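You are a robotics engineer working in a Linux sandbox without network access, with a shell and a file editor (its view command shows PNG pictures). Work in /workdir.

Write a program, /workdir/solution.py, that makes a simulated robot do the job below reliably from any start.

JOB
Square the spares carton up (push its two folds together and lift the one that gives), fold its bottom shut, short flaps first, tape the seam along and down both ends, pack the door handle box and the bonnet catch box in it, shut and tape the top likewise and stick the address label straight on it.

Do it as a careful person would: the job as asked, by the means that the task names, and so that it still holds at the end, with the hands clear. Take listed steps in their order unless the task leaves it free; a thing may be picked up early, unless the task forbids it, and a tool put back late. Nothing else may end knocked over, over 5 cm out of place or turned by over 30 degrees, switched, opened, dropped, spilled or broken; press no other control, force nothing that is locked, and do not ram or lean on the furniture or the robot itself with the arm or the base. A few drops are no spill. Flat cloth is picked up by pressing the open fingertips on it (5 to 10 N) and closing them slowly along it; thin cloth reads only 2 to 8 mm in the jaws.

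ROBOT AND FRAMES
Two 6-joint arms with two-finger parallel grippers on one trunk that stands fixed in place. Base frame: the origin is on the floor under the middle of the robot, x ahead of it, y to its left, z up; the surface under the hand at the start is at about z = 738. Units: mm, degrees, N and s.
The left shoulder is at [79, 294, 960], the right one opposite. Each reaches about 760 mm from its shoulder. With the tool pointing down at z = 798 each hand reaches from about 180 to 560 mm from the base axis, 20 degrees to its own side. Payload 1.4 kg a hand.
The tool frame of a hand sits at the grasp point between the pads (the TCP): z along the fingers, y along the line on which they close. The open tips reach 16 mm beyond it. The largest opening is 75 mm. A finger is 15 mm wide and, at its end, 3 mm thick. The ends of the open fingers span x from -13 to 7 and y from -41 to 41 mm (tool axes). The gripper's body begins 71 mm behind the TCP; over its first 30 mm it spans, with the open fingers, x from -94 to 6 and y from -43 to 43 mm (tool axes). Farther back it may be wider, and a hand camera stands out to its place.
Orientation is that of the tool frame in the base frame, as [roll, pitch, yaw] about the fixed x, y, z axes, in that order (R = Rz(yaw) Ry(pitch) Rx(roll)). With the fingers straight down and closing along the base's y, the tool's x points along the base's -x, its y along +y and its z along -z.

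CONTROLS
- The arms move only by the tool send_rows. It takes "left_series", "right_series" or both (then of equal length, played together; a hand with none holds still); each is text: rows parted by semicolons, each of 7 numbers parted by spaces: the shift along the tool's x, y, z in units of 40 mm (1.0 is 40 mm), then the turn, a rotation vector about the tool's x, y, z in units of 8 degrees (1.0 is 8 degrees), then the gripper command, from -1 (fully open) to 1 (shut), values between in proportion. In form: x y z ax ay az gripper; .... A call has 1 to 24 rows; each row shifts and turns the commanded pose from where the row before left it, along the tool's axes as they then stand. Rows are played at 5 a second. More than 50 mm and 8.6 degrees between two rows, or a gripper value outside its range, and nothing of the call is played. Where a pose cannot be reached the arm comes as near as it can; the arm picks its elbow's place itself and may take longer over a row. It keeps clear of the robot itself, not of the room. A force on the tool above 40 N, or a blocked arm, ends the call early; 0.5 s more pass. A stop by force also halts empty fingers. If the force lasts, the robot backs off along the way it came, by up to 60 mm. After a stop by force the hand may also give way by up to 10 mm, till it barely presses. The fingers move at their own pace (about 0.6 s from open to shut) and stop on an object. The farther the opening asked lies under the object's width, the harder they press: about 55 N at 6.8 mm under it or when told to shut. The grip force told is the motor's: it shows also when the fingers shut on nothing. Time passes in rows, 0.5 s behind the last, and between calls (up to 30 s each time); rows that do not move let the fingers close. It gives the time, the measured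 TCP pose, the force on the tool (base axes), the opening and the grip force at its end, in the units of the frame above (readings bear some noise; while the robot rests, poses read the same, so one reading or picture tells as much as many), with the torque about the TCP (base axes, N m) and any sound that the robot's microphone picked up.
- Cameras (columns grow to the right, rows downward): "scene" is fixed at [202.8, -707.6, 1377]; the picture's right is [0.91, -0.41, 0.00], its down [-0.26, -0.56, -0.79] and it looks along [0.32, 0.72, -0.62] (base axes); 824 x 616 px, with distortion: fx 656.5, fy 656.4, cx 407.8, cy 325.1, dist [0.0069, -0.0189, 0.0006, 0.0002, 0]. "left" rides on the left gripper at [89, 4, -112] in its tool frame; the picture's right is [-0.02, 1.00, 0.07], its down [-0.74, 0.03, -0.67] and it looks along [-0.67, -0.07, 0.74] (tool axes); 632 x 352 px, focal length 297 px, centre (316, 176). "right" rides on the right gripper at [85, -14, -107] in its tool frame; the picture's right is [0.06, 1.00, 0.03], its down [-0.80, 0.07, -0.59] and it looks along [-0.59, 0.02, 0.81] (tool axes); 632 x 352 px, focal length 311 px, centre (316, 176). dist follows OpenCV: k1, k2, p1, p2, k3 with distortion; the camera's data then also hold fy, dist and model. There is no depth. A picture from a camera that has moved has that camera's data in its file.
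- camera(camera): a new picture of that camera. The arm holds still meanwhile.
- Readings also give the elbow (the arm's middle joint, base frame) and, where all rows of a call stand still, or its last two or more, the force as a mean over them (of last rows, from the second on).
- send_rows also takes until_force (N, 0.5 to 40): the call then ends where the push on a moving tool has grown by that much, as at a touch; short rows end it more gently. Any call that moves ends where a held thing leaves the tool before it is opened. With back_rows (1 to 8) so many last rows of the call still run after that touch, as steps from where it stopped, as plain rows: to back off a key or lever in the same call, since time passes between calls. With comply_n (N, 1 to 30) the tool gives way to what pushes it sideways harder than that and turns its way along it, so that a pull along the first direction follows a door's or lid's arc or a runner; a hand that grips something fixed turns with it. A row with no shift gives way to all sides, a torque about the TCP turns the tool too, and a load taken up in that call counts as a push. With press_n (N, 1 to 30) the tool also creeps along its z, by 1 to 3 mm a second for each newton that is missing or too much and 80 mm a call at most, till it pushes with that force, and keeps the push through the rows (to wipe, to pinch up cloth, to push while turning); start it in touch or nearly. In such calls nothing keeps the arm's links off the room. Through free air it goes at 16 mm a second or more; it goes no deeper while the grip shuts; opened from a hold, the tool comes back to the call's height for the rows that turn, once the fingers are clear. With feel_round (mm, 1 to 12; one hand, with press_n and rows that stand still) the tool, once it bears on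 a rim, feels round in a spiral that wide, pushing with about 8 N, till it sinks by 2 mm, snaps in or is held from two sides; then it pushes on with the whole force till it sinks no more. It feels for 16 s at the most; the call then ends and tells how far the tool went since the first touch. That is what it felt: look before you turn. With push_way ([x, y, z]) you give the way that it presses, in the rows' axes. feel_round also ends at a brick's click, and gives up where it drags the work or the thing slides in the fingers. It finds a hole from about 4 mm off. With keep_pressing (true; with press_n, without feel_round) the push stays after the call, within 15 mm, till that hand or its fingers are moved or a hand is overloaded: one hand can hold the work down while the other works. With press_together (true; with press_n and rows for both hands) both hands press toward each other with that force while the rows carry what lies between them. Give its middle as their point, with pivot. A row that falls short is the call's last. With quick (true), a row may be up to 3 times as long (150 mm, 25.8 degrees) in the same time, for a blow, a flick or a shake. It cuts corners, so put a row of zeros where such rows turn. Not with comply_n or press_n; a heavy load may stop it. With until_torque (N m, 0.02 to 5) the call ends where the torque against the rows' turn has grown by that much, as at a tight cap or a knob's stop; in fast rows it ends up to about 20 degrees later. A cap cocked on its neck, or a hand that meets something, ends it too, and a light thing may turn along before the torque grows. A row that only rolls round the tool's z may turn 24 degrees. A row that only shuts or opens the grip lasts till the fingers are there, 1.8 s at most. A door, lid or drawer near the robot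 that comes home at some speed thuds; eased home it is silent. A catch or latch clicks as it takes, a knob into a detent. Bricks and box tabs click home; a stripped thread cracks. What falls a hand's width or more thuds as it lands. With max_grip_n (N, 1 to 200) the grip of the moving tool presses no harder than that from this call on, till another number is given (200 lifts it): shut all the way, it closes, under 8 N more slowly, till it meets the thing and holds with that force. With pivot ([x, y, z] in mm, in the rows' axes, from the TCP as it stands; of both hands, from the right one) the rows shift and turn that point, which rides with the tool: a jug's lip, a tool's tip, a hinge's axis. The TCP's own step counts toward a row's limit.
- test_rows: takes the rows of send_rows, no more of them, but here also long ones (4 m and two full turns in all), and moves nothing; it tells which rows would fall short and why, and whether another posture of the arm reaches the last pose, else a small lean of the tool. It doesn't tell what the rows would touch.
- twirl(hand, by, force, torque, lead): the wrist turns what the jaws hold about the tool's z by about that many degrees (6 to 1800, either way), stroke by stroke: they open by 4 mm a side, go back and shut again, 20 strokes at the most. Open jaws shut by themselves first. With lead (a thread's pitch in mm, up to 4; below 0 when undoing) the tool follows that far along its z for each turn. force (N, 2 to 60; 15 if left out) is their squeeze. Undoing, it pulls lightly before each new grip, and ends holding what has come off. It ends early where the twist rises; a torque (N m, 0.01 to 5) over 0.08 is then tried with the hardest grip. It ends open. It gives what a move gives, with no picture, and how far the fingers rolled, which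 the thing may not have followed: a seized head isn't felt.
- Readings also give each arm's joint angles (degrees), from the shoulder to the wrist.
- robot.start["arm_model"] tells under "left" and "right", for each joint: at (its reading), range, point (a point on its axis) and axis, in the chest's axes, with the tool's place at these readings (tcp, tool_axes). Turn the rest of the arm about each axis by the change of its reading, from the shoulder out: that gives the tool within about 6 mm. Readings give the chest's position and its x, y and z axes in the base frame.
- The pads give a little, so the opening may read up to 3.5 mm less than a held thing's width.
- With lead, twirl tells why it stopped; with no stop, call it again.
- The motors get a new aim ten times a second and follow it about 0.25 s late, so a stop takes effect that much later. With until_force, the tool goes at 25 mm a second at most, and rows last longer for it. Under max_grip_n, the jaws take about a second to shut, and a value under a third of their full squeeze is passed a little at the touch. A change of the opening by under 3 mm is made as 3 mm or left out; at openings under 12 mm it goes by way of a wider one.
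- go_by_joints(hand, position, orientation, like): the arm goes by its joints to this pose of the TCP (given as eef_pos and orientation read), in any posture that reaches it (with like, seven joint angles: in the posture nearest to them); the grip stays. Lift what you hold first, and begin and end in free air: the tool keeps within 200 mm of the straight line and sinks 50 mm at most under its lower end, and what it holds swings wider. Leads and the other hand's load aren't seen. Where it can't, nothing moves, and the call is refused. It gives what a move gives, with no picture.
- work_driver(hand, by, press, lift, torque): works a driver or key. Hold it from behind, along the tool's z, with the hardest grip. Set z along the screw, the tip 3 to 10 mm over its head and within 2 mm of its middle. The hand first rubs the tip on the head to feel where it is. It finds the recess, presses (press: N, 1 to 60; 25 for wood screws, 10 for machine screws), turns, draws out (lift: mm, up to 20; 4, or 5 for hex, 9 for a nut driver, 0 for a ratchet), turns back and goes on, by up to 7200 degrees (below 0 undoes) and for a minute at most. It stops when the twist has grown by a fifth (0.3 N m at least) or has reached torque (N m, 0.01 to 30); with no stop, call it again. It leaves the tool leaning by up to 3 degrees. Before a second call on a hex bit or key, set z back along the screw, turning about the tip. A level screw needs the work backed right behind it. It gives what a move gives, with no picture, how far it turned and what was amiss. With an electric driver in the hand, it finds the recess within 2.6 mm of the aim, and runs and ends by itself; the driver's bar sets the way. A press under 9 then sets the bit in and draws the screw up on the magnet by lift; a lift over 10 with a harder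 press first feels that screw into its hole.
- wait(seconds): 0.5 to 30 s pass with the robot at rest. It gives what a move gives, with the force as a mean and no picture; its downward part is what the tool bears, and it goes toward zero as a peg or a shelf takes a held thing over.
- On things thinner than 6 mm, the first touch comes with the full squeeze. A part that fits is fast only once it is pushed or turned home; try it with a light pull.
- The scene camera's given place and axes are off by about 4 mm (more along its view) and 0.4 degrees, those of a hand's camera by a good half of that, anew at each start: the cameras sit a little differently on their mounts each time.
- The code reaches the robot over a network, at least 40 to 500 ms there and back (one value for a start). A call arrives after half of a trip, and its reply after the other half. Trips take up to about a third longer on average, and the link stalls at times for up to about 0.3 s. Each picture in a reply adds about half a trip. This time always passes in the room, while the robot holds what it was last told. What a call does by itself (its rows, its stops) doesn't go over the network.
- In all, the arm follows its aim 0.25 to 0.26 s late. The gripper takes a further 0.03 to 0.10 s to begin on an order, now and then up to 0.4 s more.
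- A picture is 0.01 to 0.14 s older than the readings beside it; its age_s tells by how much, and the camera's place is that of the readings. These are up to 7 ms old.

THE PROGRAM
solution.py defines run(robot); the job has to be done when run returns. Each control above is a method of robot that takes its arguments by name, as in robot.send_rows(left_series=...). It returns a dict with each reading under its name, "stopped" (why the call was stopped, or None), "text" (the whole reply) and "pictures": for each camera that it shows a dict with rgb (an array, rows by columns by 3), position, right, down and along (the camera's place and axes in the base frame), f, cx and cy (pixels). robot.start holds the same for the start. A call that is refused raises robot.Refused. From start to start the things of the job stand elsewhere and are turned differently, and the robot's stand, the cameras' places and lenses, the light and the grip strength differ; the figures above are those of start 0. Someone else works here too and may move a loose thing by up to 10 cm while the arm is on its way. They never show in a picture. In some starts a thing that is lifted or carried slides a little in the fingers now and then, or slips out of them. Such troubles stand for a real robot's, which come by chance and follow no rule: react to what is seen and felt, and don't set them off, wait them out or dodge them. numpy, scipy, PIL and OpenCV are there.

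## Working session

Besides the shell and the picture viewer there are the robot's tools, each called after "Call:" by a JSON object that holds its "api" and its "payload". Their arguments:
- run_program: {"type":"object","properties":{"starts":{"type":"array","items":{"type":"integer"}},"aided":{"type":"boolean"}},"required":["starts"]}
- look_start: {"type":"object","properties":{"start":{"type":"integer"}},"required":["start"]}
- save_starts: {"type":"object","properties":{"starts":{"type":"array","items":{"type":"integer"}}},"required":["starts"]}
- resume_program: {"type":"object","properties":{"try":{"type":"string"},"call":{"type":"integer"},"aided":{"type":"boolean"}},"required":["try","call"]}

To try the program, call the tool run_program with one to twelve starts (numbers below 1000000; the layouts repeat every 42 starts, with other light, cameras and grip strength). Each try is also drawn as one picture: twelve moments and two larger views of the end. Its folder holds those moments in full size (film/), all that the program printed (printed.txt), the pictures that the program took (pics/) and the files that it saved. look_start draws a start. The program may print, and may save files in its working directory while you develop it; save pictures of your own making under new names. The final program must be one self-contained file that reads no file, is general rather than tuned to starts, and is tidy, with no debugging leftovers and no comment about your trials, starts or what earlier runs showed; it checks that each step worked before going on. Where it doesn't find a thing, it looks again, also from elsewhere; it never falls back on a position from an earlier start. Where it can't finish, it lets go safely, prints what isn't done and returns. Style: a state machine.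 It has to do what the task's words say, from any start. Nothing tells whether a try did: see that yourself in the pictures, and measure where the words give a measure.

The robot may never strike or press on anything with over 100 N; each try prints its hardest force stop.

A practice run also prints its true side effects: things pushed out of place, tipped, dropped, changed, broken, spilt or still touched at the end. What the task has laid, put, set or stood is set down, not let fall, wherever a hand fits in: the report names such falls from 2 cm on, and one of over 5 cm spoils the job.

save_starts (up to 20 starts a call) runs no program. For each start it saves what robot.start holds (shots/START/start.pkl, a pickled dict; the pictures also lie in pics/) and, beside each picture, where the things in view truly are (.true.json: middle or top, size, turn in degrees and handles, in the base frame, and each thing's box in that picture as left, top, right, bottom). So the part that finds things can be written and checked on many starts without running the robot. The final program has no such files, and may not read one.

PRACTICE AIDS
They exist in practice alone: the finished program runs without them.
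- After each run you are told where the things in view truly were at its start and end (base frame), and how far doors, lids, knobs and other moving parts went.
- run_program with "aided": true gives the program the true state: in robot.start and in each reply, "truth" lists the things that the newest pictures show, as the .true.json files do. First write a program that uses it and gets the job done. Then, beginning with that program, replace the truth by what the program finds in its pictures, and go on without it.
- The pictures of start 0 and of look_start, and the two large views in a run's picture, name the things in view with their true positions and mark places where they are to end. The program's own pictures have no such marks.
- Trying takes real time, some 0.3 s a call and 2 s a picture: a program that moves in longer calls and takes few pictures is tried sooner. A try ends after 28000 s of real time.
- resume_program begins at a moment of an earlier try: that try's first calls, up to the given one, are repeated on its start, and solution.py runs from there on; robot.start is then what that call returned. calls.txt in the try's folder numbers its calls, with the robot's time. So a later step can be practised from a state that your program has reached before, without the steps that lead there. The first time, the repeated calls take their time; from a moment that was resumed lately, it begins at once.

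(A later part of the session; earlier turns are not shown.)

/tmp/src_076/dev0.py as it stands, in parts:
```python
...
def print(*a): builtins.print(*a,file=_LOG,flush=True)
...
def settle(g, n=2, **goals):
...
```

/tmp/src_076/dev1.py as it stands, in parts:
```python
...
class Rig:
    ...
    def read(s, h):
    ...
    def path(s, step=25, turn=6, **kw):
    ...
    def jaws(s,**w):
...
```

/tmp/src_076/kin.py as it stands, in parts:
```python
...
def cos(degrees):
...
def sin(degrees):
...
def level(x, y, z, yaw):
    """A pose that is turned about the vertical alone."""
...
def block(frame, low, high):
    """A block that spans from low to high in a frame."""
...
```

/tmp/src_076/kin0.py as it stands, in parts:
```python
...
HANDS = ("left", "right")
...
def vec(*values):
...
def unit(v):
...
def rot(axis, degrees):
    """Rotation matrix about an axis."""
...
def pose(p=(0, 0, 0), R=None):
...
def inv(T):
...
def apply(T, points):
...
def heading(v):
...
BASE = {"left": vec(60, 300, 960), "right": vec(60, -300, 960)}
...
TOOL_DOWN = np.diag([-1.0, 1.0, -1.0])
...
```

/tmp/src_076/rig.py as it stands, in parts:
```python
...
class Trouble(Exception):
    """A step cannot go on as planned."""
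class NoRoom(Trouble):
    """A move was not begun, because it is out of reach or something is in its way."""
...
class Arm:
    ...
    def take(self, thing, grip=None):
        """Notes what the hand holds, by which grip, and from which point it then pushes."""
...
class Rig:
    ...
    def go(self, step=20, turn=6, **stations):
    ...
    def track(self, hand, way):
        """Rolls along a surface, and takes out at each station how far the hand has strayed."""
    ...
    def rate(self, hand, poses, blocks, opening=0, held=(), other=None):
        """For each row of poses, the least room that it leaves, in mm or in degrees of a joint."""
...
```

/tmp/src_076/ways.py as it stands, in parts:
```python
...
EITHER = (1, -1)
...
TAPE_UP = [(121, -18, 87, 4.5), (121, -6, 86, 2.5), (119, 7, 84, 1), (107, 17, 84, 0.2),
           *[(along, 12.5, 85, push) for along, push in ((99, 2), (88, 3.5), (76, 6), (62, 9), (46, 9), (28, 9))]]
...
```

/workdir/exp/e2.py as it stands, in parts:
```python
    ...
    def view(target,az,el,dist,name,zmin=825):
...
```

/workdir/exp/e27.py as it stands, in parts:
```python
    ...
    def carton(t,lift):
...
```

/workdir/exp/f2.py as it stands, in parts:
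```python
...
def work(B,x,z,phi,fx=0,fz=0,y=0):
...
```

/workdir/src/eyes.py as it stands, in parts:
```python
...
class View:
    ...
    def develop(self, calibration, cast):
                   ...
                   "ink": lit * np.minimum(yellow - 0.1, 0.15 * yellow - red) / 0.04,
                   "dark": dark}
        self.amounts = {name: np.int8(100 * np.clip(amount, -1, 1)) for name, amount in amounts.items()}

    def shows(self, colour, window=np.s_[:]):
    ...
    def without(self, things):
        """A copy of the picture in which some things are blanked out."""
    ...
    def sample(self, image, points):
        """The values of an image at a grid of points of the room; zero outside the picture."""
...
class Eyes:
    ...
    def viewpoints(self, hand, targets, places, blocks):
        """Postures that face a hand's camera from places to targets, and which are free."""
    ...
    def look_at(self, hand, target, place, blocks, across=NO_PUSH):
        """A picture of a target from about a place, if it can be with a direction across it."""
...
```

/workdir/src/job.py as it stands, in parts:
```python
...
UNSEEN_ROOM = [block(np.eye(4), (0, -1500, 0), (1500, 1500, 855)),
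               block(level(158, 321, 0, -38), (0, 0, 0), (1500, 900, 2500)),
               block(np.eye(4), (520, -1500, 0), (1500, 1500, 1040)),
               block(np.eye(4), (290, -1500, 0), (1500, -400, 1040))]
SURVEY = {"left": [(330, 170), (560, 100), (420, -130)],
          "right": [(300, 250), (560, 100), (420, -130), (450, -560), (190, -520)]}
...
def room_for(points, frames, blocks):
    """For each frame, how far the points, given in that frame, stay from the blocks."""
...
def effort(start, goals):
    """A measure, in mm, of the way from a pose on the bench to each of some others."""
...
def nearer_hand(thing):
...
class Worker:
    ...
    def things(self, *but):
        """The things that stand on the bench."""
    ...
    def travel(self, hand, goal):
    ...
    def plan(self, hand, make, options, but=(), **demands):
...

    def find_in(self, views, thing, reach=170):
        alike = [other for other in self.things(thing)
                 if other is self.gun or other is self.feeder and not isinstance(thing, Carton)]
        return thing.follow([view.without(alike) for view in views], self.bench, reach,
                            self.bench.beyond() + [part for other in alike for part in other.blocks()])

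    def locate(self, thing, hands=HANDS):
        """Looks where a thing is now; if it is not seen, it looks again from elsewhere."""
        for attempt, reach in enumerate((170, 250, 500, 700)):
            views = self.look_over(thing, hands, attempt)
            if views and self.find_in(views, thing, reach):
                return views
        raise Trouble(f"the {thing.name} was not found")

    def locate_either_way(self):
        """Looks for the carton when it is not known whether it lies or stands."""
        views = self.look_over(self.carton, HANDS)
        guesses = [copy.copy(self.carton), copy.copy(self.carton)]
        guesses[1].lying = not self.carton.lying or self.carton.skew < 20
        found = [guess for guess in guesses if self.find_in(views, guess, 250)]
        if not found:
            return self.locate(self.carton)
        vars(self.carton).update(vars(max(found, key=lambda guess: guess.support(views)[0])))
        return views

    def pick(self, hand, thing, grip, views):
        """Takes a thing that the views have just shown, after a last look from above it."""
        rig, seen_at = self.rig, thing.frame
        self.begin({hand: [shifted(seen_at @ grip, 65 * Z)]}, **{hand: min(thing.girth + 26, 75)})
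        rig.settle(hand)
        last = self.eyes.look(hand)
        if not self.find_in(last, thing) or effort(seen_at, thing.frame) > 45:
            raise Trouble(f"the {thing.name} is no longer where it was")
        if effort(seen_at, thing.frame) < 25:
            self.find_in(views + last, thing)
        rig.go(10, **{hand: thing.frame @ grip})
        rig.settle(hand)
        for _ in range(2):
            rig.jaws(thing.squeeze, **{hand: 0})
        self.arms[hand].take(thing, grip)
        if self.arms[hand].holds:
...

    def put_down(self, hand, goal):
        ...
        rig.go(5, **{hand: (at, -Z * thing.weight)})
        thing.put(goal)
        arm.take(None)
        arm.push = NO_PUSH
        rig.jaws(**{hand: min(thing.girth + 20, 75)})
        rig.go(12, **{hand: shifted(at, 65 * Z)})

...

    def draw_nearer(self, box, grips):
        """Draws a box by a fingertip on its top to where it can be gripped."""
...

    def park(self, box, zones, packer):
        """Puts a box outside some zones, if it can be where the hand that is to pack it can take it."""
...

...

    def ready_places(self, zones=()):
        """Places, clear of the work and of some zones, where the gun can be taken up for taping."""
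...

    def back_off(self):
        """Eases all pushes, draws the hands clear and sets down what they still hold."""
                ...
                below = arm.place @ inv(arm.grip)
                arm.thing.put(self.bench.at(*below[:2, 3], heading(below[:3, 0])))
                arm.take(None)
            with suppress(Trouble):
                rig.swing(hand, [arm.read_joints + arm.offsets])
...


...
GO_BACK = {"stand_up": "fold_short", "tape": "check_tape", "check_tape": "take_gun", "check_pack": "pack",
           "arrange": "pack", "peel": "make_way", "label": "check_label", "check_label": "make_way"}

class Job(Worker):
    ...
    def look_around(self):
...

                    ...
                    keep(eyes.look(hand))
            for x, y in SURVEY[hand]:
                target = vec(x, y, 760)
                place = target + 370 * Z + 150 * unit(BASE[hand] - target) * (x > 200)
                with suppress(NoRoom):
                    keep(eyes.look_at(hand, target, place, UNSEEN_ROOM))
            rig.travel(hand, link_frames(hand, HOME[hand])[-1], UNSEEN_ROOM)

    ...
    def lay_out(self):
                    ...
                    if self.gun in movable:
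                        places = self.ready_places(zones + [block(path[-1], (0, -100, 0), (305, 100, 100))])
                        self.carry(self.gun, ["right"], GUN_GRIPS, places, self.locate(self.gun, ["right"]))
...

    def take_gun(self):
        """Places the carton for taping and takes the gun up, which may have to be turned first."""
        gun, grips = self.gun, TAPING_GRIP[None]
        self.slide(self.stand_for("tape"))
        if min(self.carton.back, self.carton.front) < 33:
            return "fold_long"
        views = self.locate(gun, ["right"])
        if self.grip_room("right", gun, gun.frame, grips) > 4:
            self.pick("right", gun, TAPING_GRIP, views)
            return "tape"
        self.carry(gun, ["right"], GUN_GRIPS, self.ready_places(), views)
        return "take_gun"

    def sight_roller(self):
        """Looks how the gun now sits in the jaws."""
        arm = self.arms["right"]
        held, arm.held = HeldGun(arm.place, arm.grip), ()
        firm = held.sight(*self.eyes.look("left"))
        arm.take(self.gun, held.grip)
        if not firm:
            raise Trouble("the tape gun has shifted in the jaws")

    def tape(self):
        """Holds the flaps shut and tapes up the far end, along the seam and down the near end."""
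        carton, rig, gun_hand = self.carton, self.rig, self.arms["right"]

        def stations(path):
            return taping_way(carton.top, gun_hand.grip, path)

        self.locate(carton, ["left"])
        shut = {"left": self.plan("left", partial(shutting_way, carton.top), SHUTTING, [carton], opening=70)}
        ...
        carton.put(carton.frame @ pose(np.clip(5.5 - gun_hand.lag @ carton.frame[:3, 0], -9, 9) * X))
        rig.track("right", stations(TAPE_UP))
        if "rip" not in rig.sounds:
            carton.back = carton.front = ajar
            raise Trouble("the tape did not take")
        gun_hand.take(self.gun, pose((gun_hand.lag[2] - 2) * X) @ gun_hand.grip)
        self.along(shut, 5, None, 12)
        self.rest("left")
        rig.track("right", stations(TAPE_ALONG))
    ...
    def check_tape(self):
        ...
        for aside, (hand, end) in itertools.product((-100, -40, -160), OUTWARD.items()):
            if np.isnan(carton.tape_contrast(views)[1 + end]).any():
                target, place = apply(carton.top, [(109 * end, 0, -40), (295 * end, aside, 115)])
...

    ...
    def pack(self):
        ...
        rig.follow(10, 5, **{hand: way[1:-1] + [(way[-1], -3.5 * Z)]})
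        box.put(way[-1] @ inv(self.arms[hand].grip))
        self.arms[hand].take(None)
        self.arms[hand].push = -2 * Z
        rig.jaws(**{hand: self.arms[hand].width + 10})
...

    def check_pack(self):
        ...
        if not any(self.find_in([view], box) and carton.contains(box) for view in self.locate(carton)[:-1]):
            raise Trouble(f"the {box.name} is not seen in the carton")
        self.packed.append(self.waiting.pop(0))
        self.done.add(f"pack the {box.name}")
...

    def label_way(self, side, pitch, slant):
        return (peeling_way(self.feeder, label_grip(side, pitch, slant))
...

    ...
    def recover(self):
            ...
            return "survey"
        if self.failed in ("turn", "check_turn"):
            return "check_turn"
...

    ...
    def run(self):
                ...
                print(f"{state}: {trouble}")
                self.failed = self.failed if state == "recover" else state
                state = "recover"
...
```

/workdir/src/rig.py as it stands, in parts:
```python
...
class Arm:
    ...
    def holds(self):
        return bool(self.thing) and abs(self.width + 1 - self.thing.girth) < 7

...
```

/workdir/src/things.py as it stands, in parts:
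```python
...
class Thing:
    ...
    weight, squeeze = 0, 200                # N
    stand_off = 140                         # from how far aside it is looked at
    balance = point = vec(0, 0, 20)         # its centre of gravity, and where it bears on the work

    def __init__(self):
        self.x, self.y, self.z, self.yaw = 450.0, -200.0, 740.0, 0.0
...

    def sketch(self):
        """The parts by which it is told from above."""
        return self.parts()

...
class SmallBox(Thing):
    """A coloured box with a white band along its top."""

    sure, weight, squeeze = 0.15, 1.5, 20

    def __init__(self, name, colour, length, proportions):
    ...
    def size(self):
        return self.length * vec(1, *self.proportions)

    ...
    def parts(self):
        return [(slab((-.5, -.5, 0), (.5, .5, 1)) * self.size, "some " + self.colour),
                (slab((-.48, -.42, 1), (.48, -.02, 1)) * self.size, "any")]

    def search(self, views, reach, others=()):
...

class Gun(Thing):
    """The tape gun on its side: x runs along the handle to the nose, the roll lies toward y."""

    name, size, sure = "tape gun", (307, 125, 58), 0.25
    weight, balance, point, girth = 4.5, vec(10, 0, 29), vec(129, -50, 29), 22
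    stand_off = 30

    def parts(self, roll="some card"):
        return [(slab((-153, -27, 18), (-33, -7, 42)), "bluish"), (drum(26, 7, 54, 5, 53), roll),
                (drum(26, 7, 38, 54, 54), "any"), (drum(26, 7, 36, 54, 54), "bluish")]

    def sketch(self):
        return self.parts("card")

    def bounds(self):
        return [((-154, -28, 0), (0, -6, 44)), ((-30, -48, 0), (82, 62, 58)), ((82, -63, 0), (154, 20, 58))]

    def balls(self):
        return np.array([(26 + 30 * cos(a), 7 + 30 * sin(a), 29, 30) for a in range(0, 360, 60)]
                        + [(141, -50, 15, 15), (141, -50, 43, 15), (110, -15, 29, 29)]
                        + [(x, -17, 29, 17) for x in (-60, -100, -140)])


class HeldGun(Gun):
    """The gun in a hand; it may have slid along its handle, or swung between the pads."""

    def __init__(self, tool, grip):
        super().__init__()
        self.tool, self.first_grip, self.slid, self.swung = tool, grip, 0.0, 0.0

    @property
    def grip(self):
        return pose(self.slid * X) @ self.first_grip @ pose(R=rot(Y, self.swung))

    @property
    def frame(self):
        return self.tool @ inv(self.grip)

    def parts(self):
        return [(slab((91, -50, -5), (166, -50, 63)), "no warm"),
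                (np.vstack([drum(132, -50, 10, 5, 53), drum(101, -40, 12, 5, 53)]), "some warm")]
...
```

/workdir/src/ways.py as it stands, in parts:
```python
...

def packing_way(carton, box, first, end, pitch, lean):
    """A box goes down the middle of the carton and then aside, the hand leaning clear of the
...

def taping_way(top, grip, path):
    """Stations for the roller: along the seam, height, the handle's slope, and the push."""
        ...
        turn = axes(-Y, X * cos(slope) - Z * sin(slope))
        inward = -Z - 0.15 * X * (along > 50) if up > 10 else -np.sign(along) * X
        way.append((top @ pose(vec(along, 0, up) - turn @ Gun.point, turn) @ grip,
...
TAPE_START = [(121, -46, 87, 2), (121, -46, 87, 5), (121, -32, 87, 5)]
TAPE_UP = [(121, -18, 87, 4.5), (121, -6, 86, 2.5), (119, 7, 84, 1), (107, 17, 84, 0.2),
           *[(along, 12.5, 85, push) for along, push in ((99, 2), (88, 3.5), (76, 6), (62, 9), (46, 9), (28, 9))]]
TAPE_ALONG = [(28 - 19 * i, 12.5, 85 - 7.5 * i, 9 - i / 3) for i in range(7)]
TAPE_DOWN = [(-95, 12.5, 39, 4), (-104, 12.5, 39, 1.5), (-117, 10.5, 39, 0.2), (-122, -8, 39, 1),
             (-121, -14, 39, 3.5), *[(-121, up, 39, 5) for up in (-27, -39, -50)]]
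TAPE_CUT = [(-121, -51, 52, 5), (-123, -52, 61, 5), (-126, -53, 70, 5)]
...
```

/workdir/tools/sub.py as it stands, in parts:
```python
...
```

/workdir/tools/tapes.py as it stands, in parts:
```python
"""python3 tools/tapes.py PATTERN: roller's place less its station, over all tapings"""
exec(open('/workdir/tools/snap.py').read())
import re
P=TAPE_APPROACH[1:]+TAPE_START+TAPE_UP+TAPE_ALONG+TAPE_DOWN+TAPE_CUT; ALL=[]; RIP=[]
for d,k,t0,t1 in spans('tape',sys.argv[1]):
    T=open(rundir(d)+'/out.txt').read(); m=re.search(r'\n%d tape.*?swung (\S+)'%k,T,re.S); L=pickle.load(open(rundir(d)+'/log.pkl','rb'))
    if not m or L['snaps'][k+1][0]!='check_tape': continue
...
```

View /workdir/v/a.png

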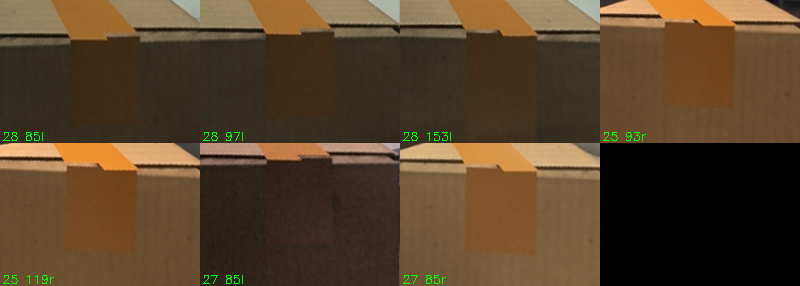

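```bash
cd /workdir && cat > /tmp/e.py <<'E'
exec(open('/workdir/tools/sub.py').read())
sub('job','if np.isnan(carton.tape_contrast(views)[1 + end]).any():','if not np.all(carton.tape_contrast(views)[1 + end] > 0.07):')
sub('ways','inward = -Z - 0.15 * X * (along > 50) if','inward = -Z - 0.1 * X if')
between('ways','TAPE_UP = [','TAPE_ALONG =','''TAPE_UP = [(121, -18, 87, 4.5), (121, -6, 86, 2.5), (119, 7, 84, 1)]
TAPE_ON = [(along, 12.5, 85, push) for along, push in ((88, 3.5), (76, 6), (62, 9), (46, 9), (28, 9))]
''')
sub('ways','''(-122, -8, 39, 1),
             (-121, -14, 39, 3.5), *[(-121, up, 39, 5) for up in (-27, -39, -50)]]''','''(-124, -11, 39, 0.5),
             (-121, -16, 39, 2.5), *[(-121, up, 39, 5) for up in (-27, -39, -50)]]''')
sub('job','''        rig.track("right", stations(TAPE_UP))
''','''        rig.track("right", stations(TAPE_UP))
        for hop in (18, 22, 26):
            rig.track("right", stations([(106, hop, 84, 0.2), (99, 12.5, 85, 2)]))
            if gun_hand.lag @ carton.frame[:3, 0] > -4:
                break
        rig.track("right", stations(TAPE_ON))
''')
sub('/workdir/tools/tapes.py','TAPE_START+TAPE_UP','TAPE_START+TAPE_UP+[(106,18,84,.2),(99,12.5,85,2)]+TAPE_ON')
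E
python3 /tmp/e.py
grep -n "see tape" runs/075_start9/out.txt | tail -12 | cut -c1-100 | head -5;  grep -n "see tape" runs/076_start26/out.txt | cut -c1-100 | head -9; cat > /tmp/a.py <<'E'
exec(open('/workdir/tools/snap.py').read())
import re
ims=[]
for d in ('076_start26','075_start9'):
    N=sorted({int(n) for n in re.findall(r'see tape g #(\d+)',open('runs/'+d+'/out.txt').read())})[:7]
    N=sorted(set(N+[n-1 for n in N[3:]]))
    ims+=[cv2.putText(v.rgb[...,::-1].copy(),str(n),(5,25),0,.9,(0,255,0),2) for n,v in developed(d+'$',N)[1].items() if v.camera=='right'][:6]
grid(ims)
E
python3 /tmp/a.py
```

```text
28:  see tape g #79 (496 -480 36) err [0 6 0] 1.1  0.82
29:  see tape g #80 (496 -482 35) err [1 5 0] 0.7  0.55
30:  see tape g #80 (496 -481 36) err [1 5 0] 1.0  0.69
40:  see tape g #89 (552 -521 101) err [ 23 -42  65] -17.9 tilt 90 0.52
46:  see tape g #93 (502 -477 115) err [-27   3  64] -3.5 tilt 90 0.49
26:  see tape g #80 (485 -545 38) err [1 5 1] 0.5  0.72
27:  see tape g #81 (485 -546 38) err [1 4 1] 0.1  0.52
28:  see tape g #81 (485 -546 38) err [1 5 1] 0.3  0.60
40:  see tape g #93 (567 -254 -51) err [  48   85 -141] 0.9 tilt 76 -0.71 NOT FOUND
41:  see tape g #95 (567 -254 -51) err [  48   85 -141] 0.9 tilt 76 -0.65 NOT FOUND
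42:  see tape g #97 (455 -608 170) err [ -64 -269 -141] 41.7 tilt 76 0.80
49:  see tape g #104 (455 -608 170) err [-47 -63  13] 14.7 tilt 176 -0.62 NOT FOUND
50:  see tape g #106 (455 -608 170) err [-47 -63  13] 14.7 tilt 176 -0.14 NOT FOUND
51:  see tape g #108 (455 -608 170) err [-47 -63  13] 14.7 tilt 176 -0.09 NOT FOUND
```

View /workdir/v/a.png

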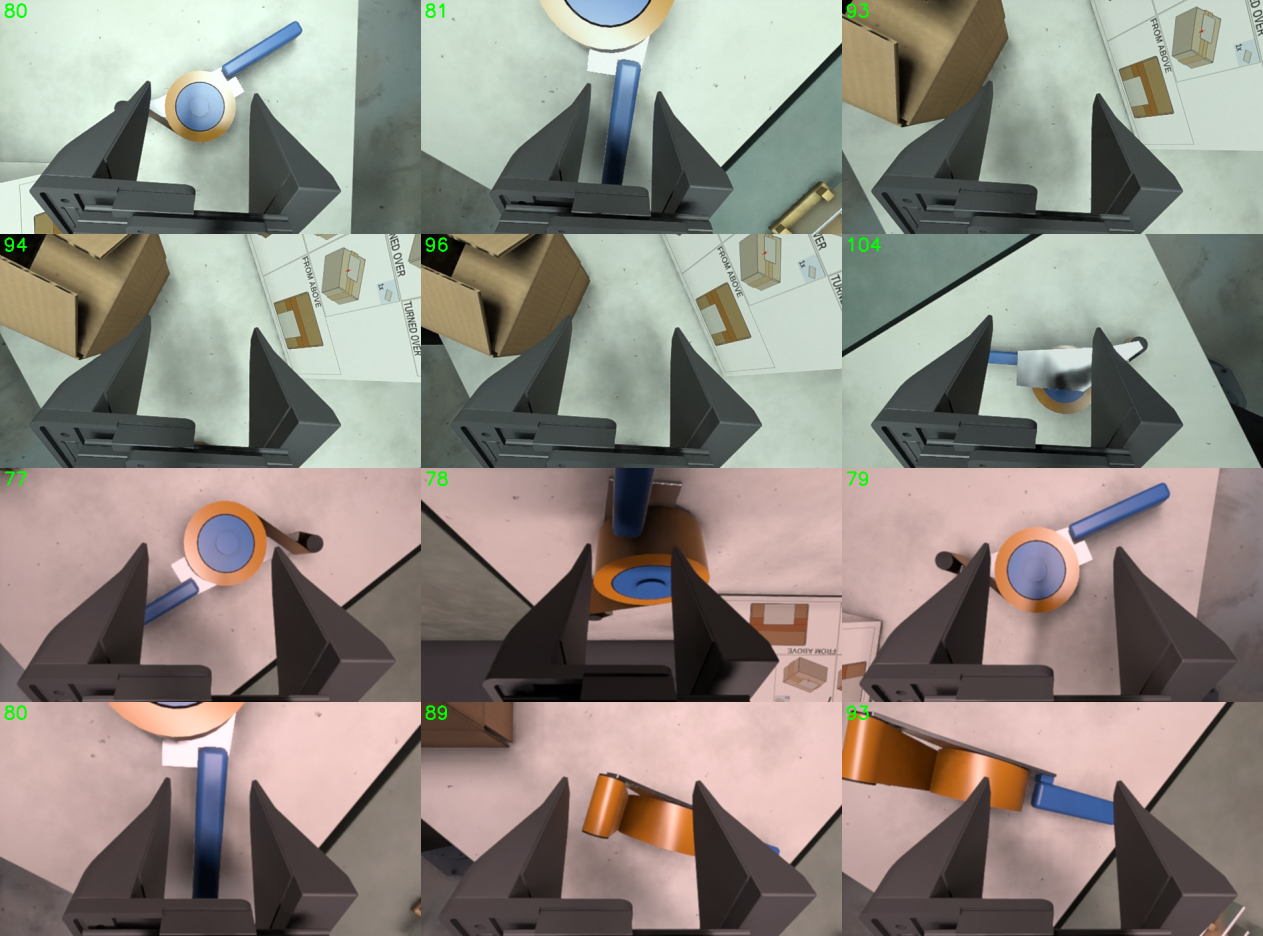

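```bash
cd /workdir && cat > /tmp/a.py <<'E'
exec(open('/workdir/tools/snap.py').read())
d='076_start26$'; J=job(d); L,V=developed(d,list(range(104,121)))
print([t for c in L['calls'] for t in c[2].get('truth') or [] if 'gun' in t['name']][-1])
print([t for c in L['calls'] for t in c[2].get('truth') or [] if 'gun' in t['name']][0])
F=J.gauge@level(506,-542,731,155)
g=np.moveaxis(np.mgrid[-180:180:1.,90:-90:-1.,54:54.5][...,0],0,-1).transpose(1,0,2); ims=[]
for n in (104,105,107,109):
    v=V[n]; a=np.uint8(v.sample(v.rgb,apply(F,g)))[...,::-1].copy(); a[::30,::4]=(0,0,255); a[::4,::30]=(0,0,255); ims.append(a)
cv2.imwrite('v/a.png',np.vstack([np.hstack(ims[i:i+2]) for i in (0,2)]))
E
python3 /tmp/a.py; sed -n 228,286p src/eyes.py
```

```text
{'name': 'blue tape gun', 'centre': [506.0, -542.0, 758.0], 'size': [307.0, 125.0, 58.0], 'yaw': 155.0, 'tilt': 176, 'foot_top_z': [718.0, 798.0], 'handles': [[584.0, -596.0, 752.0]]}
{'name': 'blue tape gun', 'centre': [488.0, -548.0, 760.0], 'size': [307.0, 125.0, 58.0], 'yaw': 37.0, 'tilt': 0, 'foot_top_z': [731.0, 789.0], 'handles': [[423.0, -618.0, 760.0]]}

class Eyes:
    """Takes pictures and places them in the room."""

    def __init__(self, rig):
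        self.rig, self.calibration = rig, Calibration()
        self.mounts = {hand: View(hand, rig.robot.start["pictures"][hand], rig.arms).given
                       for hand in HANDS}
        self.casts, self.random = dict.fromkeys(CAMERAS, 0), np.random.default_rng(0)

    def look(self, *cameras):
        self.rig.wait(0.5)
        views = [View(camera, self.rig.robot.camera(camera=camera)["pictures"][camera], self.rig.arms)
                 for camera in cameras]
        for view in views:
            view.develop(self.calibration, self.casts[view.camera])
        return views

    def calibrate(self, views, features):
        """Sets cameras and arms right from pictures, and gives the places of their spots."""
        self.calibration, spots, agreeing = Calibration.fitted(views, features)
        for camera in CAMERAS:
            self.casts[camera] = colour_cast([view for view in views if view.camera == camera])
        for view in views:
            view.develop(self.calibration, self.casts[view.camera])
        for hand, arm in self.rig.arms.items():
            arm.joints = arm.joints + self.calibration.offsets[hand] - arm.offsets
            arm.offsets = self.calibration.offsets[hand]
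        for hand in HANDS:
            if sum(count > 20 for view, count in zip(views, agreeing) if view.camera == hand) < 10:
                raise Trouble(f"the pictures of the {hand} camera do not agree")
        return spots

    def viewpoints(self, hand, targets, places, blocks):
        """Postures that face a hand's camera from places to targets, and which are free."""
        arm, other = self.rig.arms[hand], self.rig.arms[other_hand(hand)]
        sights = targets - places
        rolls = rot(Z, self.random.uniform(-120, 120, len(places)))
        turns = axes(sights, np.cross(sights, Z)) @ rolls @ rot(X, -6)
        q, margin = arm.solve(pose(places, turns) @ inv(self.mounts[hand]))
        free = (margin > 8) & (np.clip(q[:, 0], *LOOKING_YAWS[hand]) == q[:, 0])
        free[free] = self.rig.clearance(hand, q[free], blocks, 75, arm.held, other.balls()) > 15
        if not free.any():
            raise NoRoom(f"the {hand} camera cannot be turned there")
        return q[free], places[free]

    def look_at(self, hand, target, place, blocks, across=NO_PUSH):
        """A picture of a target from about a place, if it can be with a direction across it."""
        arm = self.rig.arms[hand]
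        scatter = self.random.normal(size=(4000, 3)) * self.random.uniform(10, 180, (4000, 1))
        q, places = self.viewpoints(hand, target, place + scatter, blocks)
        effort = np.linalg.norm(q - arm.joints, axis=1)
        aligned = np.abs(link_frames(hand, q)[-1][:, :3, 1] @ across)
        best = np.argmin(np.linalg.norm(places - place, axis=1) + 0.3 * effort - 120 * aligned)
        self.rig.travel(hand, link_frames(hand, q[best])[-1], blocks)
        if arm.opening < 75 and not arm.busy:
            self.rig.jaws(**{hand: 75})
        return self.look(hand)
```

View /workdir/v/a.png

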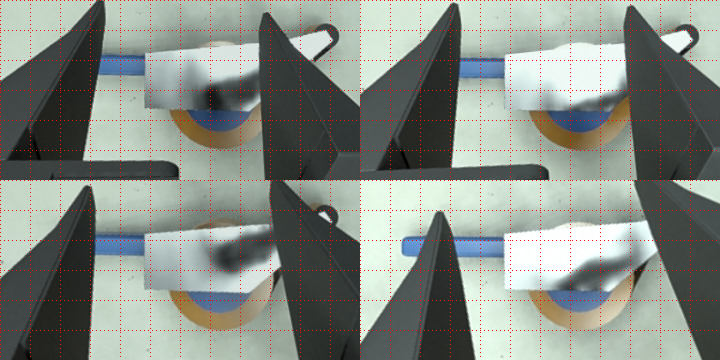

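```bash
cd /workdir && cat > /tmp/e.py <<'E'
exec(open('/workdir/tools/sub.py').read())
# ---- things
sub('things','''    stand_off = 140                         # from how far aside it is looked at
''','''    stand_off = 140                         # from how far aside it is looked at
    lies = (0,)                             # the turns about its length with which it can lie
    lie, fallen = 0, False
''')
sub('things','''    def sketch(self):
        """The parts by which it is told from above."""
''','''    def guesses(self):
        """A copy of the thing for each way in which it may lie."""
        guesses = [copy.copy(self) for _ in self.lies]
        for guess, lie in zip(guesses, self.lies):
            guess.lie = lie
        return guesses

    def sketch(self):
        """The parts by which it is told from above."""
''')
sub('things','''    """A coloured box with a white band along its top."""

    sure, weight, squeeze = 0.15, 1.5, 20
''','''    """A coloured box with a white band along its top. On any other face it is taken as square."""

    sure, weight, squeeze, lies = 0.15, 1.5, 20, (0, 90)
''')
sub('things','return self.length * vec(1, *self.proportions)','return self.length * vec(1, *([np.mean(self.proportions)] * 2 if self.lie else self.proportions))')
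sub('things','''        return [(slab((-.5, -.5, 0), (.5, .5, 1)) * self.size, "some " + self.colour),
                (slab((-.48, -.42, 1), (.48, -.02, 1)) * self.size, "any")]
''','''        body = slab((-.5, -.5, 0), (.5, .5, 1)) * self.size, "some " + self.colour
        band = slab((-.48, -.42, 1), (.48, -.02, 1)) * self.size, "any"
        return [body] if self.lie else [body, band]
''')
between('things','class Gun(Thing):','class HeldGun','''class Gun(Thing):
    """The tape gun on its plate: x runs along the handle to the nose, the roll lies toward y."""

    name, size, sure = "tape gun", (307, 125, 58), 0.25
    weight, balance, point, girth = 4.5, vec(10, 0, 29), vec(129, -50, 29), 22
    stand_off = 30
    lies = {0: (0, 29), 180: (3.5, 28), 90: (7, 56), -90: (22, 55)}     # its slope, and the hub's height

    @property
    def rolled(self):
        """From the gun on its plate to the gun as it lies."""
        slope, height = self.lies[self.lie]
        return pose((26, 7, height), rot(Y, -slope) @ rot(X, self.lie)) @ pose((-26, -7, -29))

    def parts(self, roll="some card"):
        parts = [(slab((-153, -27, 18), (-33, -7, 42)), "bluish"), (drum(26, 7, 54, 5, 53), roll)]
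        if self.lie % 180:
            parts.append((np.vstack([drum(132, -50, 12, 5, 53), drum(60, 45, 3, 5, 53)]), roll))
        else:
            face = 29 + 25 * cos(self.lie)
            parts += [(drum(26, 7, 38, face, face), "any"), (drum(26, 7, 36, face, face), "bluish")]
        if self.lie == 180:
            parts.append((np.array([(-45, -33, 0), (-45, 23, 0), (62, 23, 0), (138, -55, 0)]), "grey"))
        rolled = self.rolled
        return [(apply(rolled, corners), colour) for corners, colour in parts]

    def sketch(self):
        return self.parts("card")

    def bounds(self):
        return [((-154, -28, 0), (0, -6, 44)), ((-30, -48, 0), (82, 62, 58)), ((82, -63, 0), (154, 20, 58))]

    def blocks(self):
        return [block(self.frame @ self.rolled, *corners) for corners in self.bounds()]

    def outline(self):
        return apply(self.rolled, super().outline())

    def balls(self):
        balls = np.array([(26 + 30 * cos(a), 7 + 30 * sin(a), 29, 30) for a in range(0, 360, 60)]
                         + [(141, -50, 15, 15), (141, -50, 43, 15), (110, -15, 29, 29)]
                         + [(x, -17, 29, 17) for x in (-60, -100, -140)])
        return np.c_[apply(self.rolled, balls[:, :3]), balls[:, 3]]


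''')
sub('things','''    def sketch(self):
        if self.skew < 20:''','''    def guesses(self):
        guesses = [copy.copy(self), copy.copy(self)]
        guesses[1].lying = not self.lying
        return guesses[:1 if self.skew < 20 else 2]

    def sketch(self):
        if self.skew < 20:''')
# ---- eyes
sub('eyes','''                   "dark": dark}
''','''                   "dark": dark}
        amounts["grey"] = np.clip(-np.maximum(amounts["card"], amounts["bluish"]), -1, 0.2)
''')
sub('eyes','def viewpoints(self, hand, targets, places, blocks):','def viewpoints(self, hand, targets, places, blocks, raised=6):')
sub('eyes','@ rolls @ rot(X, -6)','@ rolls @ rot(X, -raised)')
sub('eyes','''        """A picture of a target from about a place, if it can be with a direction across it."""''','''        """A picture of a target from about a place. A long thing, whose direction is given,
        is to run across the picture above the fingers."""''')
sub('eyes','self.viewpoints(hand, target, place + scatter, blocks)','self.viewpoints(hand, target, place + scatter, blocks, 15 if across.any() else 6)')
sub('rig','self.thing.girth) < 7','self.thing.girth) < 9')
# ---- ways
between('ways','def packing_way','def taping_way','''def in_carton(carton, box, end, x, y, z, pitch, lean):
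    """A hand that holds a box at a height over the carton's floor, its camera toward one end."""
    return carton.frame @ pose((end * x, y, z + box.size[2] + 1),
                               rot(X, lean) @ rot(Z, 90 - 90 * end) @ rot(Y, -pitch) @ TOOL_DOWN)


def packing_way(carton, box, first, end, pitch, lean):
    """A box goes down the middle of the carton and then aside, the hand leaning clear of the
    wall: the first box to the far side, the second to the near one."""
    at = partial(in_carton, carton, box, end)
    aside, last = (63 - box.girth / 2, 19) if first else (box.girth / 2 - 53, -9)
    return [at(-10, 0, 212, pitch, lean), at(-10, 0, 150, 0.7 * pitch, 0.7 * lean),
            at(-6, 0, 95, 3 + 0.3 * pitch, 0.3 * lean), at(10, 0.25 * aside, 62, 8, 0.3 * last),
            at(12, 0.75 * aside, 33, 6, 0.7 * last), at(12, aside, 0.42 * abs(last), 6, last)]


def sweeping_way(carton, box, end, pitch, lean):
    """Shut fingers go down by the near wall and sweep a box that has fallen in to the far side."""
    at = partial(in_carton, carton, box, end)
    down = packing_way(carton, box, False, end, pitch, lean)[:4]
    return down + [at(12, -46, 36, 6, -20), at(12, -50, 9, 6, -23), at(12, -15, 10, 6, -7),
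                   (at(12, 66 - box.girth, 10, 6, 9), 1.2 * carton.frame[:3, 1])] + down[::-1]


PACKING = (EITHER, (0, 16, 32), (-15, 0, 15, 25))


def gun_grip(side, pitch, roll=0, along=-64):
    """A hand on the gun's handle, in the gun's frame; with side -1 its camera faces the nose."""
    return pose((along, -17, 26), rot(X, roll) @ rot(Y, -pitch) @ TOOL_DOWN @ rot(Z, 90 - 90 * side))


TAPING_GRIP = gun_grip(-1, 24)
GUN_GRIPS = np.array([gun_grip(side, pitch, roll) for roll in (0, 10, -10, 18, -18, 26, -26)
                      for pitch in (24, 12, 3, 36, 48, -12, -24) for side in EITHER if pitch > 0 or side < 0])
ON_BACK = pose((0, 48, -4))                 # where the handle is when the gun lies plate up


def hoisting_way(side, pitch, lean):
    """In the gun's frame: the hand comes down on the end of the handle and raises it till the
    gun hangs from it. Backwards, it lays a hanging gun down."""
    return np.array([pose(R=rot(X, lean * z / 250)) @ pose((x, 0, z)) @ gun_grip(side, pitch, along=-122)
                     for x, z in ((0, 65), (0, 0), (9, 69), (48, 149), (113, 207), (172, 250))])


HOISTING = (EITHER, (24, 5, 42), (0, 15, -15, 28, -28))


''')
# ---- job
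between('job','    def find_in(self','    def pick(self','''    def find_in(self, views, thing, reach=170):
        alike = [other for other in self.things() if other.name != thing.name
                 and (other is self.gun or other is self.feeder and not isinstance(thing, Carton))]
        return thing.follow([view.without(alike) for view in views], self.bench, reach,
                            self.bench.beyond() + [part for other in alike for part in other.blocks()])

    def scan(self, hand):
        """Takes pictures of all of the bench that a hand can look at."""
        views = []
        for x, y in SURVEY[hand]:
            target = vec(x, y, 760)
            place = target + 370 * Z + 150 * unit(BASE[hand] - target) * (x > 200)
            with suppress(NoRoom):
                views += self.eyes.look_at(hand, target, place, self.room())
        return views

    def locate(self, thing, hands=HANDS):
        """Looks where a thing is now; if it is not seen, it looks again from elsewhere."""
        for attempt, reach in enumerate((170, 250, 500, 700)):
            views = self.look_over(thing, hands, attempt)
            if attempt == 3:
                views += self.scan(hands[-1])
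            if views and self.find_in(views, thing, reach):
                return views
        raise Trouble(f"the {thing.name} was not found")

    def find_any_way(self, views, thing, reach):
        """Finds a thing of which it is not known on which face it lies."""
        found = [guess for guess in thing.guesses() if views and self.find_in(views, guess, reach)]
        if found:
            vars(thing).update(vars(max(found, key=lambda guess: guess.support(views)[0])))
        return bool(found)

    def locate_either_way(self):
        if not self.find_any_way(self.look_over(self.carton, HANDS), self.carton, 250):
            self.locate(self.carton)

    def locate_fallen(self, thing):
        """Looks from several sides where a thing has come to rest, and on which face."""
        views, found = [], False
        for attempt in range(3):
            views += self.look_over(thing, [nearer_hand(thing)], attempt)
            if attempt == 1 and not found:
                views += self.scan("right") + self.scan("left")
            shown = [view.without([self.leaflet] + [self.carton] * (thing is self.gun)) for view in views]
            found = self.find_any_way(shown, thing, 250 if found else 700)
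        if not found:
            raise Trouble(f"the {thing.name} was not found")

''')
sub('job','''            for x, y in SURVEY[hand]:
                target = vec(x, y, 760)
                place = target + 370 * Z + 150 * unit(BASE[hand] - target) * (x > 200)
                with suppress(NoRoom):
                    keep(eyes.look_at(hand, target, place, UNSEEN_ROOM))
''','''            keep(self.scan(hand))
''')
sub('job','''        thing.put(goal)
        arm.take(None)
''','''        thing.put(goal)
        thing.fallen = False
        arm.take(None)
''')
sub('job','''heading(below[:3, 0])))
''','''heading(below[:3, 0])))
                arm.thing.fallen = True
''')
sub('job','def pick(self, hand, thing, grip, views):','def pick(self, hand, thing, grip, views, squeeze=None):')
sub('job','rig.jaws(thing.squeeze, **{hand: 0})','rig.jaws(squeeze or thing.squeeze, **{hand: 0})')
between('job','    def draw_nearer(self','    def park(self','''    def draw_nearer(self, thing, grips, hands=HANDS):
        """Draws a thing by a fingertip on its top to where it can be gripped."""
        span = vec(*range(-240, 241, 20))
        goals = self.bench.places(thing.x + span, thing.y + span, [thing.yaw])
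        goals = goals[(room_for(thing.outline(), goals, self.bench.beyond()) > 10) & (effort(thing.frame, goals) > 30)]
        gripped = np.max([self.grip_room(hand, thing, goals, grips).max(1) for hand in hands], 0) > 14
        for goal in sorted(goals[gripped], key=partial(effort, thing.frame)):
            gaps = room_for(thing.outline(), np.linspace(thing.frame, goal, 12), self.blocks(thing))
            behind = np.sign(apply(inv(goal), thing.middle)[1])
            top = thing.balance[0], thing.girth * behind / 4, thing.size[2] + 2
            for hand in HANDS if gaps.min() >= min(8, gaps[0] - 2) else ():
                with suppress(NoRoom):
                    self.drag(thing, {hand: [apply(thing.frame, top), apply(goal, top)]}, 3.5 + 1.7 * thing.weight)
                    return thing.put(goal)
        raise NoRoom(f"the {thing.name} is out of reach")

''')
between('job','    def ready_places(self','    def back_off(self','''    def gun_places(self, ways, zones=()):
        """Places for the gun, clear of the work and of some zones, where the right hand has room
        for one of some ways that are given in the gun's frame. The nearest come first."""
        zones = [*zones, *[block(frame, (-200, -170, 0), (200, 135, 100)) for frame in self.stands.values()]]
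        goals = self.bench.places(range(180, 520, 20), range(-800, -340, 20), range(-45, 100, 5))
        goals = goals[room_for(patch((-100, -50), (130, 50)), goals, self.bench.beyond()) > 0]
        goals = goals[room_for(self.gun.outline(), goals, zones + self.blocks(self.gun)) > 12]
        goals = goals[self.room_at_gun(goals, ways).max(1) > 14]
        return sorted(goals, key=partial(effort, self.gun.frame))[:100]

    def room_at_gun(self, frames, ways):
        return np.stack([self.rig.rate("right", frames[..., None, :, :] @ way, self.room(self.gun), 48)
                         for way in ways], -1)

    def move_gun(self, places, views):
        """Carries the gun to one of some places, or else draws it to where that may be done."""
        gun = self.gun
        grips = ON_BACK @ GUN_GRIPS if gun.lie else GUN_GRIPS
        try:
            self.carry(gun, ["right"], grips, places, views)
        except NoRoom:
            self.draw_nearer(gun, grips[:6], ["right"])

    def flip_gun(self, views):
        """Turns over the gun that lies plate up: it swings down in a loose grip, and is laid
        down to the other side. Where there is no room for that, the gun is moved first."""
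        gun, rig, arm = self.gun, self.rig, self.arms["right"]
        options = list(itertools.product(*HOISTING))
        ups = ON_BACK @ np.array([hoisting_way(*option) for option in options])
        rooms = self.room_at_gun(gun.frame, ups).reshape(-1, len(HOISTING[2]))
        for (side, pitch), room in zip(itertools.product(*HOISTING[:2]), rooms):
            downs = [hoisting_way(-side, 47 - pitch, lean) for lean in HOISTING[2]]
            if room.max() > 4 and (goals := self.gun_places(downs)):
                break
        else:
            return self.move_gun(self.gun_places(ups[:len(HOISTING[2])]), views)
        up = ON_BACK @ hoisting_way(side, pitch, HOISTING[2][np.minimum(room, 12).argmax()])
        down = goals[0] @ downs[np.minimum(self.room_at_gun(goals[0], downs), 14).argmax()][::-1]
        self.pick("right", gun, up[1], views, 10)
        rig.follow(10, 5, right=list(gun.frame @ up[2:]))
        rig.jaws(30, right=0)
        gun.lie = 0
        gun.put(goals[0])
        arm.take(gun, gun_grip(-side, 102 - pitch, along=-122))
        self.travel("right", down[0])
        arm.take(None)
        rig.follow(8, 5, right=[(station, 2 * Z) for station in down[1:-1]])
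        rig.jaws(right=48)
        rig.go(12, right=down[-1])

''')
sub('job','''places = self.ready_places(zones + [block(path[-1], (0, -100, 0), (305, 100, 100))])''','''places = self.gun_places(TAKING_UP, zones + [block(path[-1], (0, -100, 0), (305, 100, 100))])''')
sub('ways','ON_BACK = pose','TAKING_UP = np.array([[pose(65 * Z) @ TAPING_GRIP, TAPING_GRIP]])\nON_BACK = pose')
between('job','    def take_gun(self','    def sight_roller','''    def take_gun(self):
        """Places the carton for taping and takes the gun up, which may have to be turned first."""
        gun = self.gun
        self.slide(self.stand_for("tape"))
        if min(self.carton.back, self.carton.front) < 33:
            return "fold_long"
        views = self.locate(gun, ["right"])
        if self.room_at_gun(gun.frame[None], TAKING_UP).max() > 4:
            self.pick("right", gun, TAPING_GRIP, views)
            return "tape"
        self.move_gun(self.gun_places(TAKING_UP), views)
        return "take_gun"

    def fetch_gun(self):
        """Lays the gun, which has fallen, on its plate again and clear of the work."""
        gun = self.gun
        if gun.lie % 180:
            track = apply(gun.frame, [(26, 7 + y * sin(gun.lie), 88) for y in (-52, 60)])
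            self.drag(gun, {nearer_hand(gun): track}, 0)
        elif gun.lie:
            self.flip_gun(self.locate(gun, ["right"]))
        else:
            self.move_gun(self.gun_places(TAKING_UP), self.locate(gun, ["right"]))
            if not gun.fallen:
                return "recover"
        gun.fallen = True
        self.locate_fallen(gun)
        return "fetch_gun"

''')
sub('job','''        if self.failed in ("turn", "check_turn"):''','''        for thing in self.things():
            if thing.fallen:
                self.locate_fallen(thing)
        if self.gun.fallen:
            self.locate_either_way()
            return "fetch_gun"
        if self.failed in ("turn", "check_turn"):''')
sub('job','''self.failed if state == "recover" else state''','''self.failed if state in ("recover", "fetch_gun") else state''')
sub('job','''            raise Trouble(f"the {box.name} is not seen in the carton")
''','''            box.fallen = True
            raise Trouble(f"the {box.name} is not seen in the carton")
        if box.fallen and not self.packed and apply(inv(carton.frame) @ box.frame, box.outline())[:, 1].min() < 12:
            return "sweep"
''')
sub('job','''    def label_way(self''','''    def sweep(self):
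        """Pushes the first box, which has fallen into the carton, aside to make room for the second."""
        carton, box = self.carton, self.waiting[0]
        make, box.fallen = partial(sweeping_way, carton, box), False
        hand = max(HANDS, key=lambda hand: self.best_room(hand, make, PACKING, self.room(carton)))
        ways = {hand: self.plan(hand, make, PACKING, [carton], cost=lambda end, pitch, lean: (pitch + abs(lean)) / 3)}
        self.begin(ways)
        self.rig.settle(hand)
        self.along(ways, 1, None, 10)
        return "check_pack"

    def label_way(self''')
sub('job','''        box.put(way[-1] @ inv(self.arms[hand].grip))
''','''        box.put(way[-1] @ inv(self.arms[hand].grip))
        box.fallen = False
''')
sub('job','"arrange": "pack",','"arrange": "pack", "sweep": "check_pack",')
E
python3 /tmp/e.py; grep -n "ready_places" src/*.py; cat > /tmp/a.py <<'E'
exec(open('/workdir/tools/snap.py').read())
ims=[]
for d,k,N in (('076_start26$',12,[92,93,94,95,96,97]),('076_start26$',12,[104,105,106,107]),('075_start9$',10,[89]),('075_start9$',10,[89,93,94,95]),('076_start26$',9,[80])):
    J=job(d,k); V=list(developed(d,N)[1].values()); S=[v.without([J.leaflet,J.carton]) for v in V]; t=time.time()
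    for g in J.gun.guesses():
        f=J.find_in(S,g,700); print(g.lie,f,round(g.x),round(g.y),round(g.yaw),round(g.support(S)[0]),'%.2f'%g.likeness(g.clearest(S,2)),end=' | ')
    print(round(time.time()-t)); J.find_any_way(S,J.gun,700); ims.append(draw(J.gun.clearest(V,1)[0],[J.gun]))
grid(ims)
E
python3 /tmp/a.py
```

```text
0 True 455 -608 170 10939 0.81 | 180 True 495 -529 155 28386 0.49 | 90 True 537 -55 -120 13432 0.71 | -90 True 362 -201 -58 14657 0.77 | 5
0 False 567 -254 -51 -4453 0.00 | 180 True 495 -529 155 17300 0.45 | 90 True 561 -22 -120 2528 0.82 | -90 True 453 -177 -120 1513 0.66 | 4
0 True 524 -518 38 1254 0.50 | 180 False 496 -481 36 -2800 -0.22 | 90 True 529 -478 119 8139 0.84 | -90 True 524 -469 118 9627 0.90 | 3
0 True 531 -474 104 8526 0.82 | 180 True 588 -662 -65 9766 0.54 | 90 True 526 -467 120 32702 0.89 | -90 True 525 -467 119 30847 0.92 | 4
0 True 485 -545 38 8701 0.72 | 180 False 485 -546 38 -3883 -0.28 | 90 False 485 -546 38 -3146 -0.30 | -90 False 485 -546 38 -3251 -0.30 | 3
```

View /workdir/v/a.png

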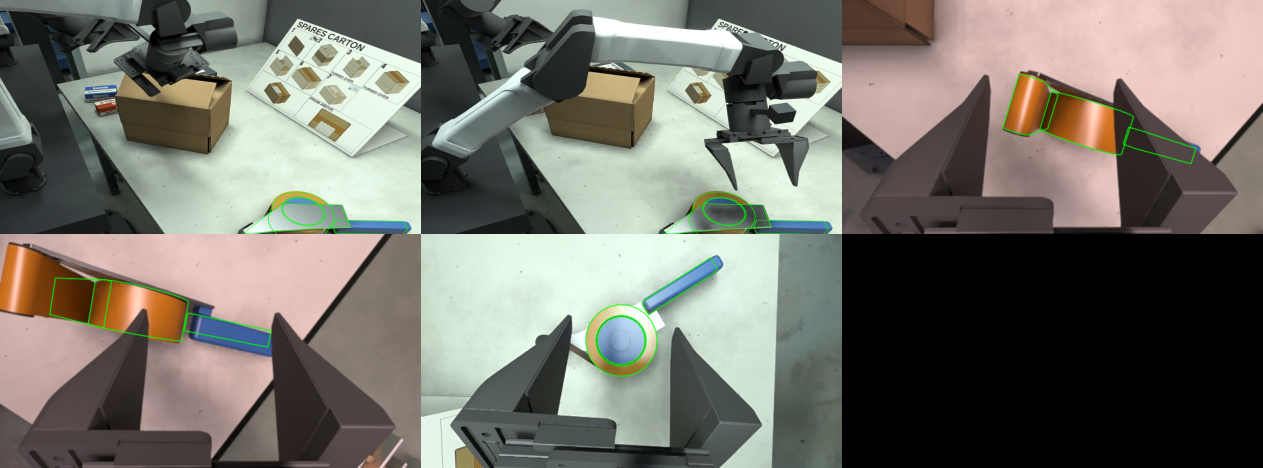

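```bash
cd /workdir && cat > /tmp/a.py <<'E'
exec(open('/workdir/tools/snap.py').read())
ims=[]
for d,k,N in (('075_start9$',10,[89,93,94,95]),):
    J=job(d,k); V=list(developed(d,N)[1].values()); S=[v.without([J.leaflet,J.carton]) for v in V]; t=time.time()
    for g in J.gun.guesses()[2:]:
        f=J.find_in(S,g,700); print(g.lie,[round(g.support([s])[0]) for s in S]); ims+=[draw(v,[g]) for v in V]
grid(ims,4,316)
E
python3 /tmp/a.py; sed -n 36,60p runs/075_start9/out.txt | cut -c1-120
```

```text
90 [8108, 13179, 11473, -58]
-90 [9508, 21338, 0, 0]
  see carton #85 (443 -72 -47) err [ 28  28 -62] -3.8 skew 54/88 rblf 0/89 0/53 0/90 0/53 0.68
11 check_tape t931 cpu97
  see carton #88 (413 -101 -43) err [-1 -1  0] -0.3 skew 87/88 rblf 87/89 51/53 90/90 51/53 0.88
12 take_gun t944 cpu101
  see tape g #89 (552 -521 101) err [ 23 -42  65] -17.9 tilt 90 0.52
take_gun: no hand can carry the tape gun to a free place
13 recover t952 cpu103
  see carton #92 (413 -100 -43) err [-1  0  0] -0.4 skew 88/88 rblf 84/89 51/53 90/90 54/53 0.87
  see carton #92 (434 -89 -43) err [ 20  11 -78] -0.2 skew 37/88 rblf 0/89 0/53 0/90 0/53 0.65
14 take_gun t978 cpu108
  see tape g #93 (502 -477 115) err [-27   3  64] -3.5 tilt 90 0.49
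  see tape g #94 (533 -473 103) err [ 4  6 64] -16.2 tilt 90 0.81
take_gun: the tape gun is no longer where it was
15 recover t998 cpu110
  see carton #97 (412 -100 -44) err [-2  0  0] -1.0 skew 88/88 rblf 84/89 51/53 87/90 54/53 0.85
  see carton #97 (452 -153 -45) err [  38  -53 -121] -1.7 skew 2/88 rblf 0/89 0/53 0/90 0/53 0.72
16 take_gun t1027 cpu117
  see tape g #98 (533 -473 103) err [ 4  6 64] -16.2 tilt 90 -0.26 NOT FOUND
  see tape g #100 (533 -473 103) err [ 4  6 64] -16.2 tilt 90 -0.16 NOT FOUND
  see tape g #102 (543 -645 -103) err [  14 -166   64] -41.7 tilt 90 0.67
  see tape g #103 (469 -489 133) err [-60 -10  64] 14.1 tilt 90 0.91
take_gun: the tape gun is no longer where it was
17 recover t1059 cpu121
  see carton #106 (412 -100 -44) err [-2  0  0] -0.9 skew 88/88 rblf 87/89 51/53 90/90 54/53 0.86
  see carton #106 (420 -103 -75) err [  5  -3 -62] -31.8 skew 55/88 rblf 0/89 0/53 0/90 0/53 0.54
```

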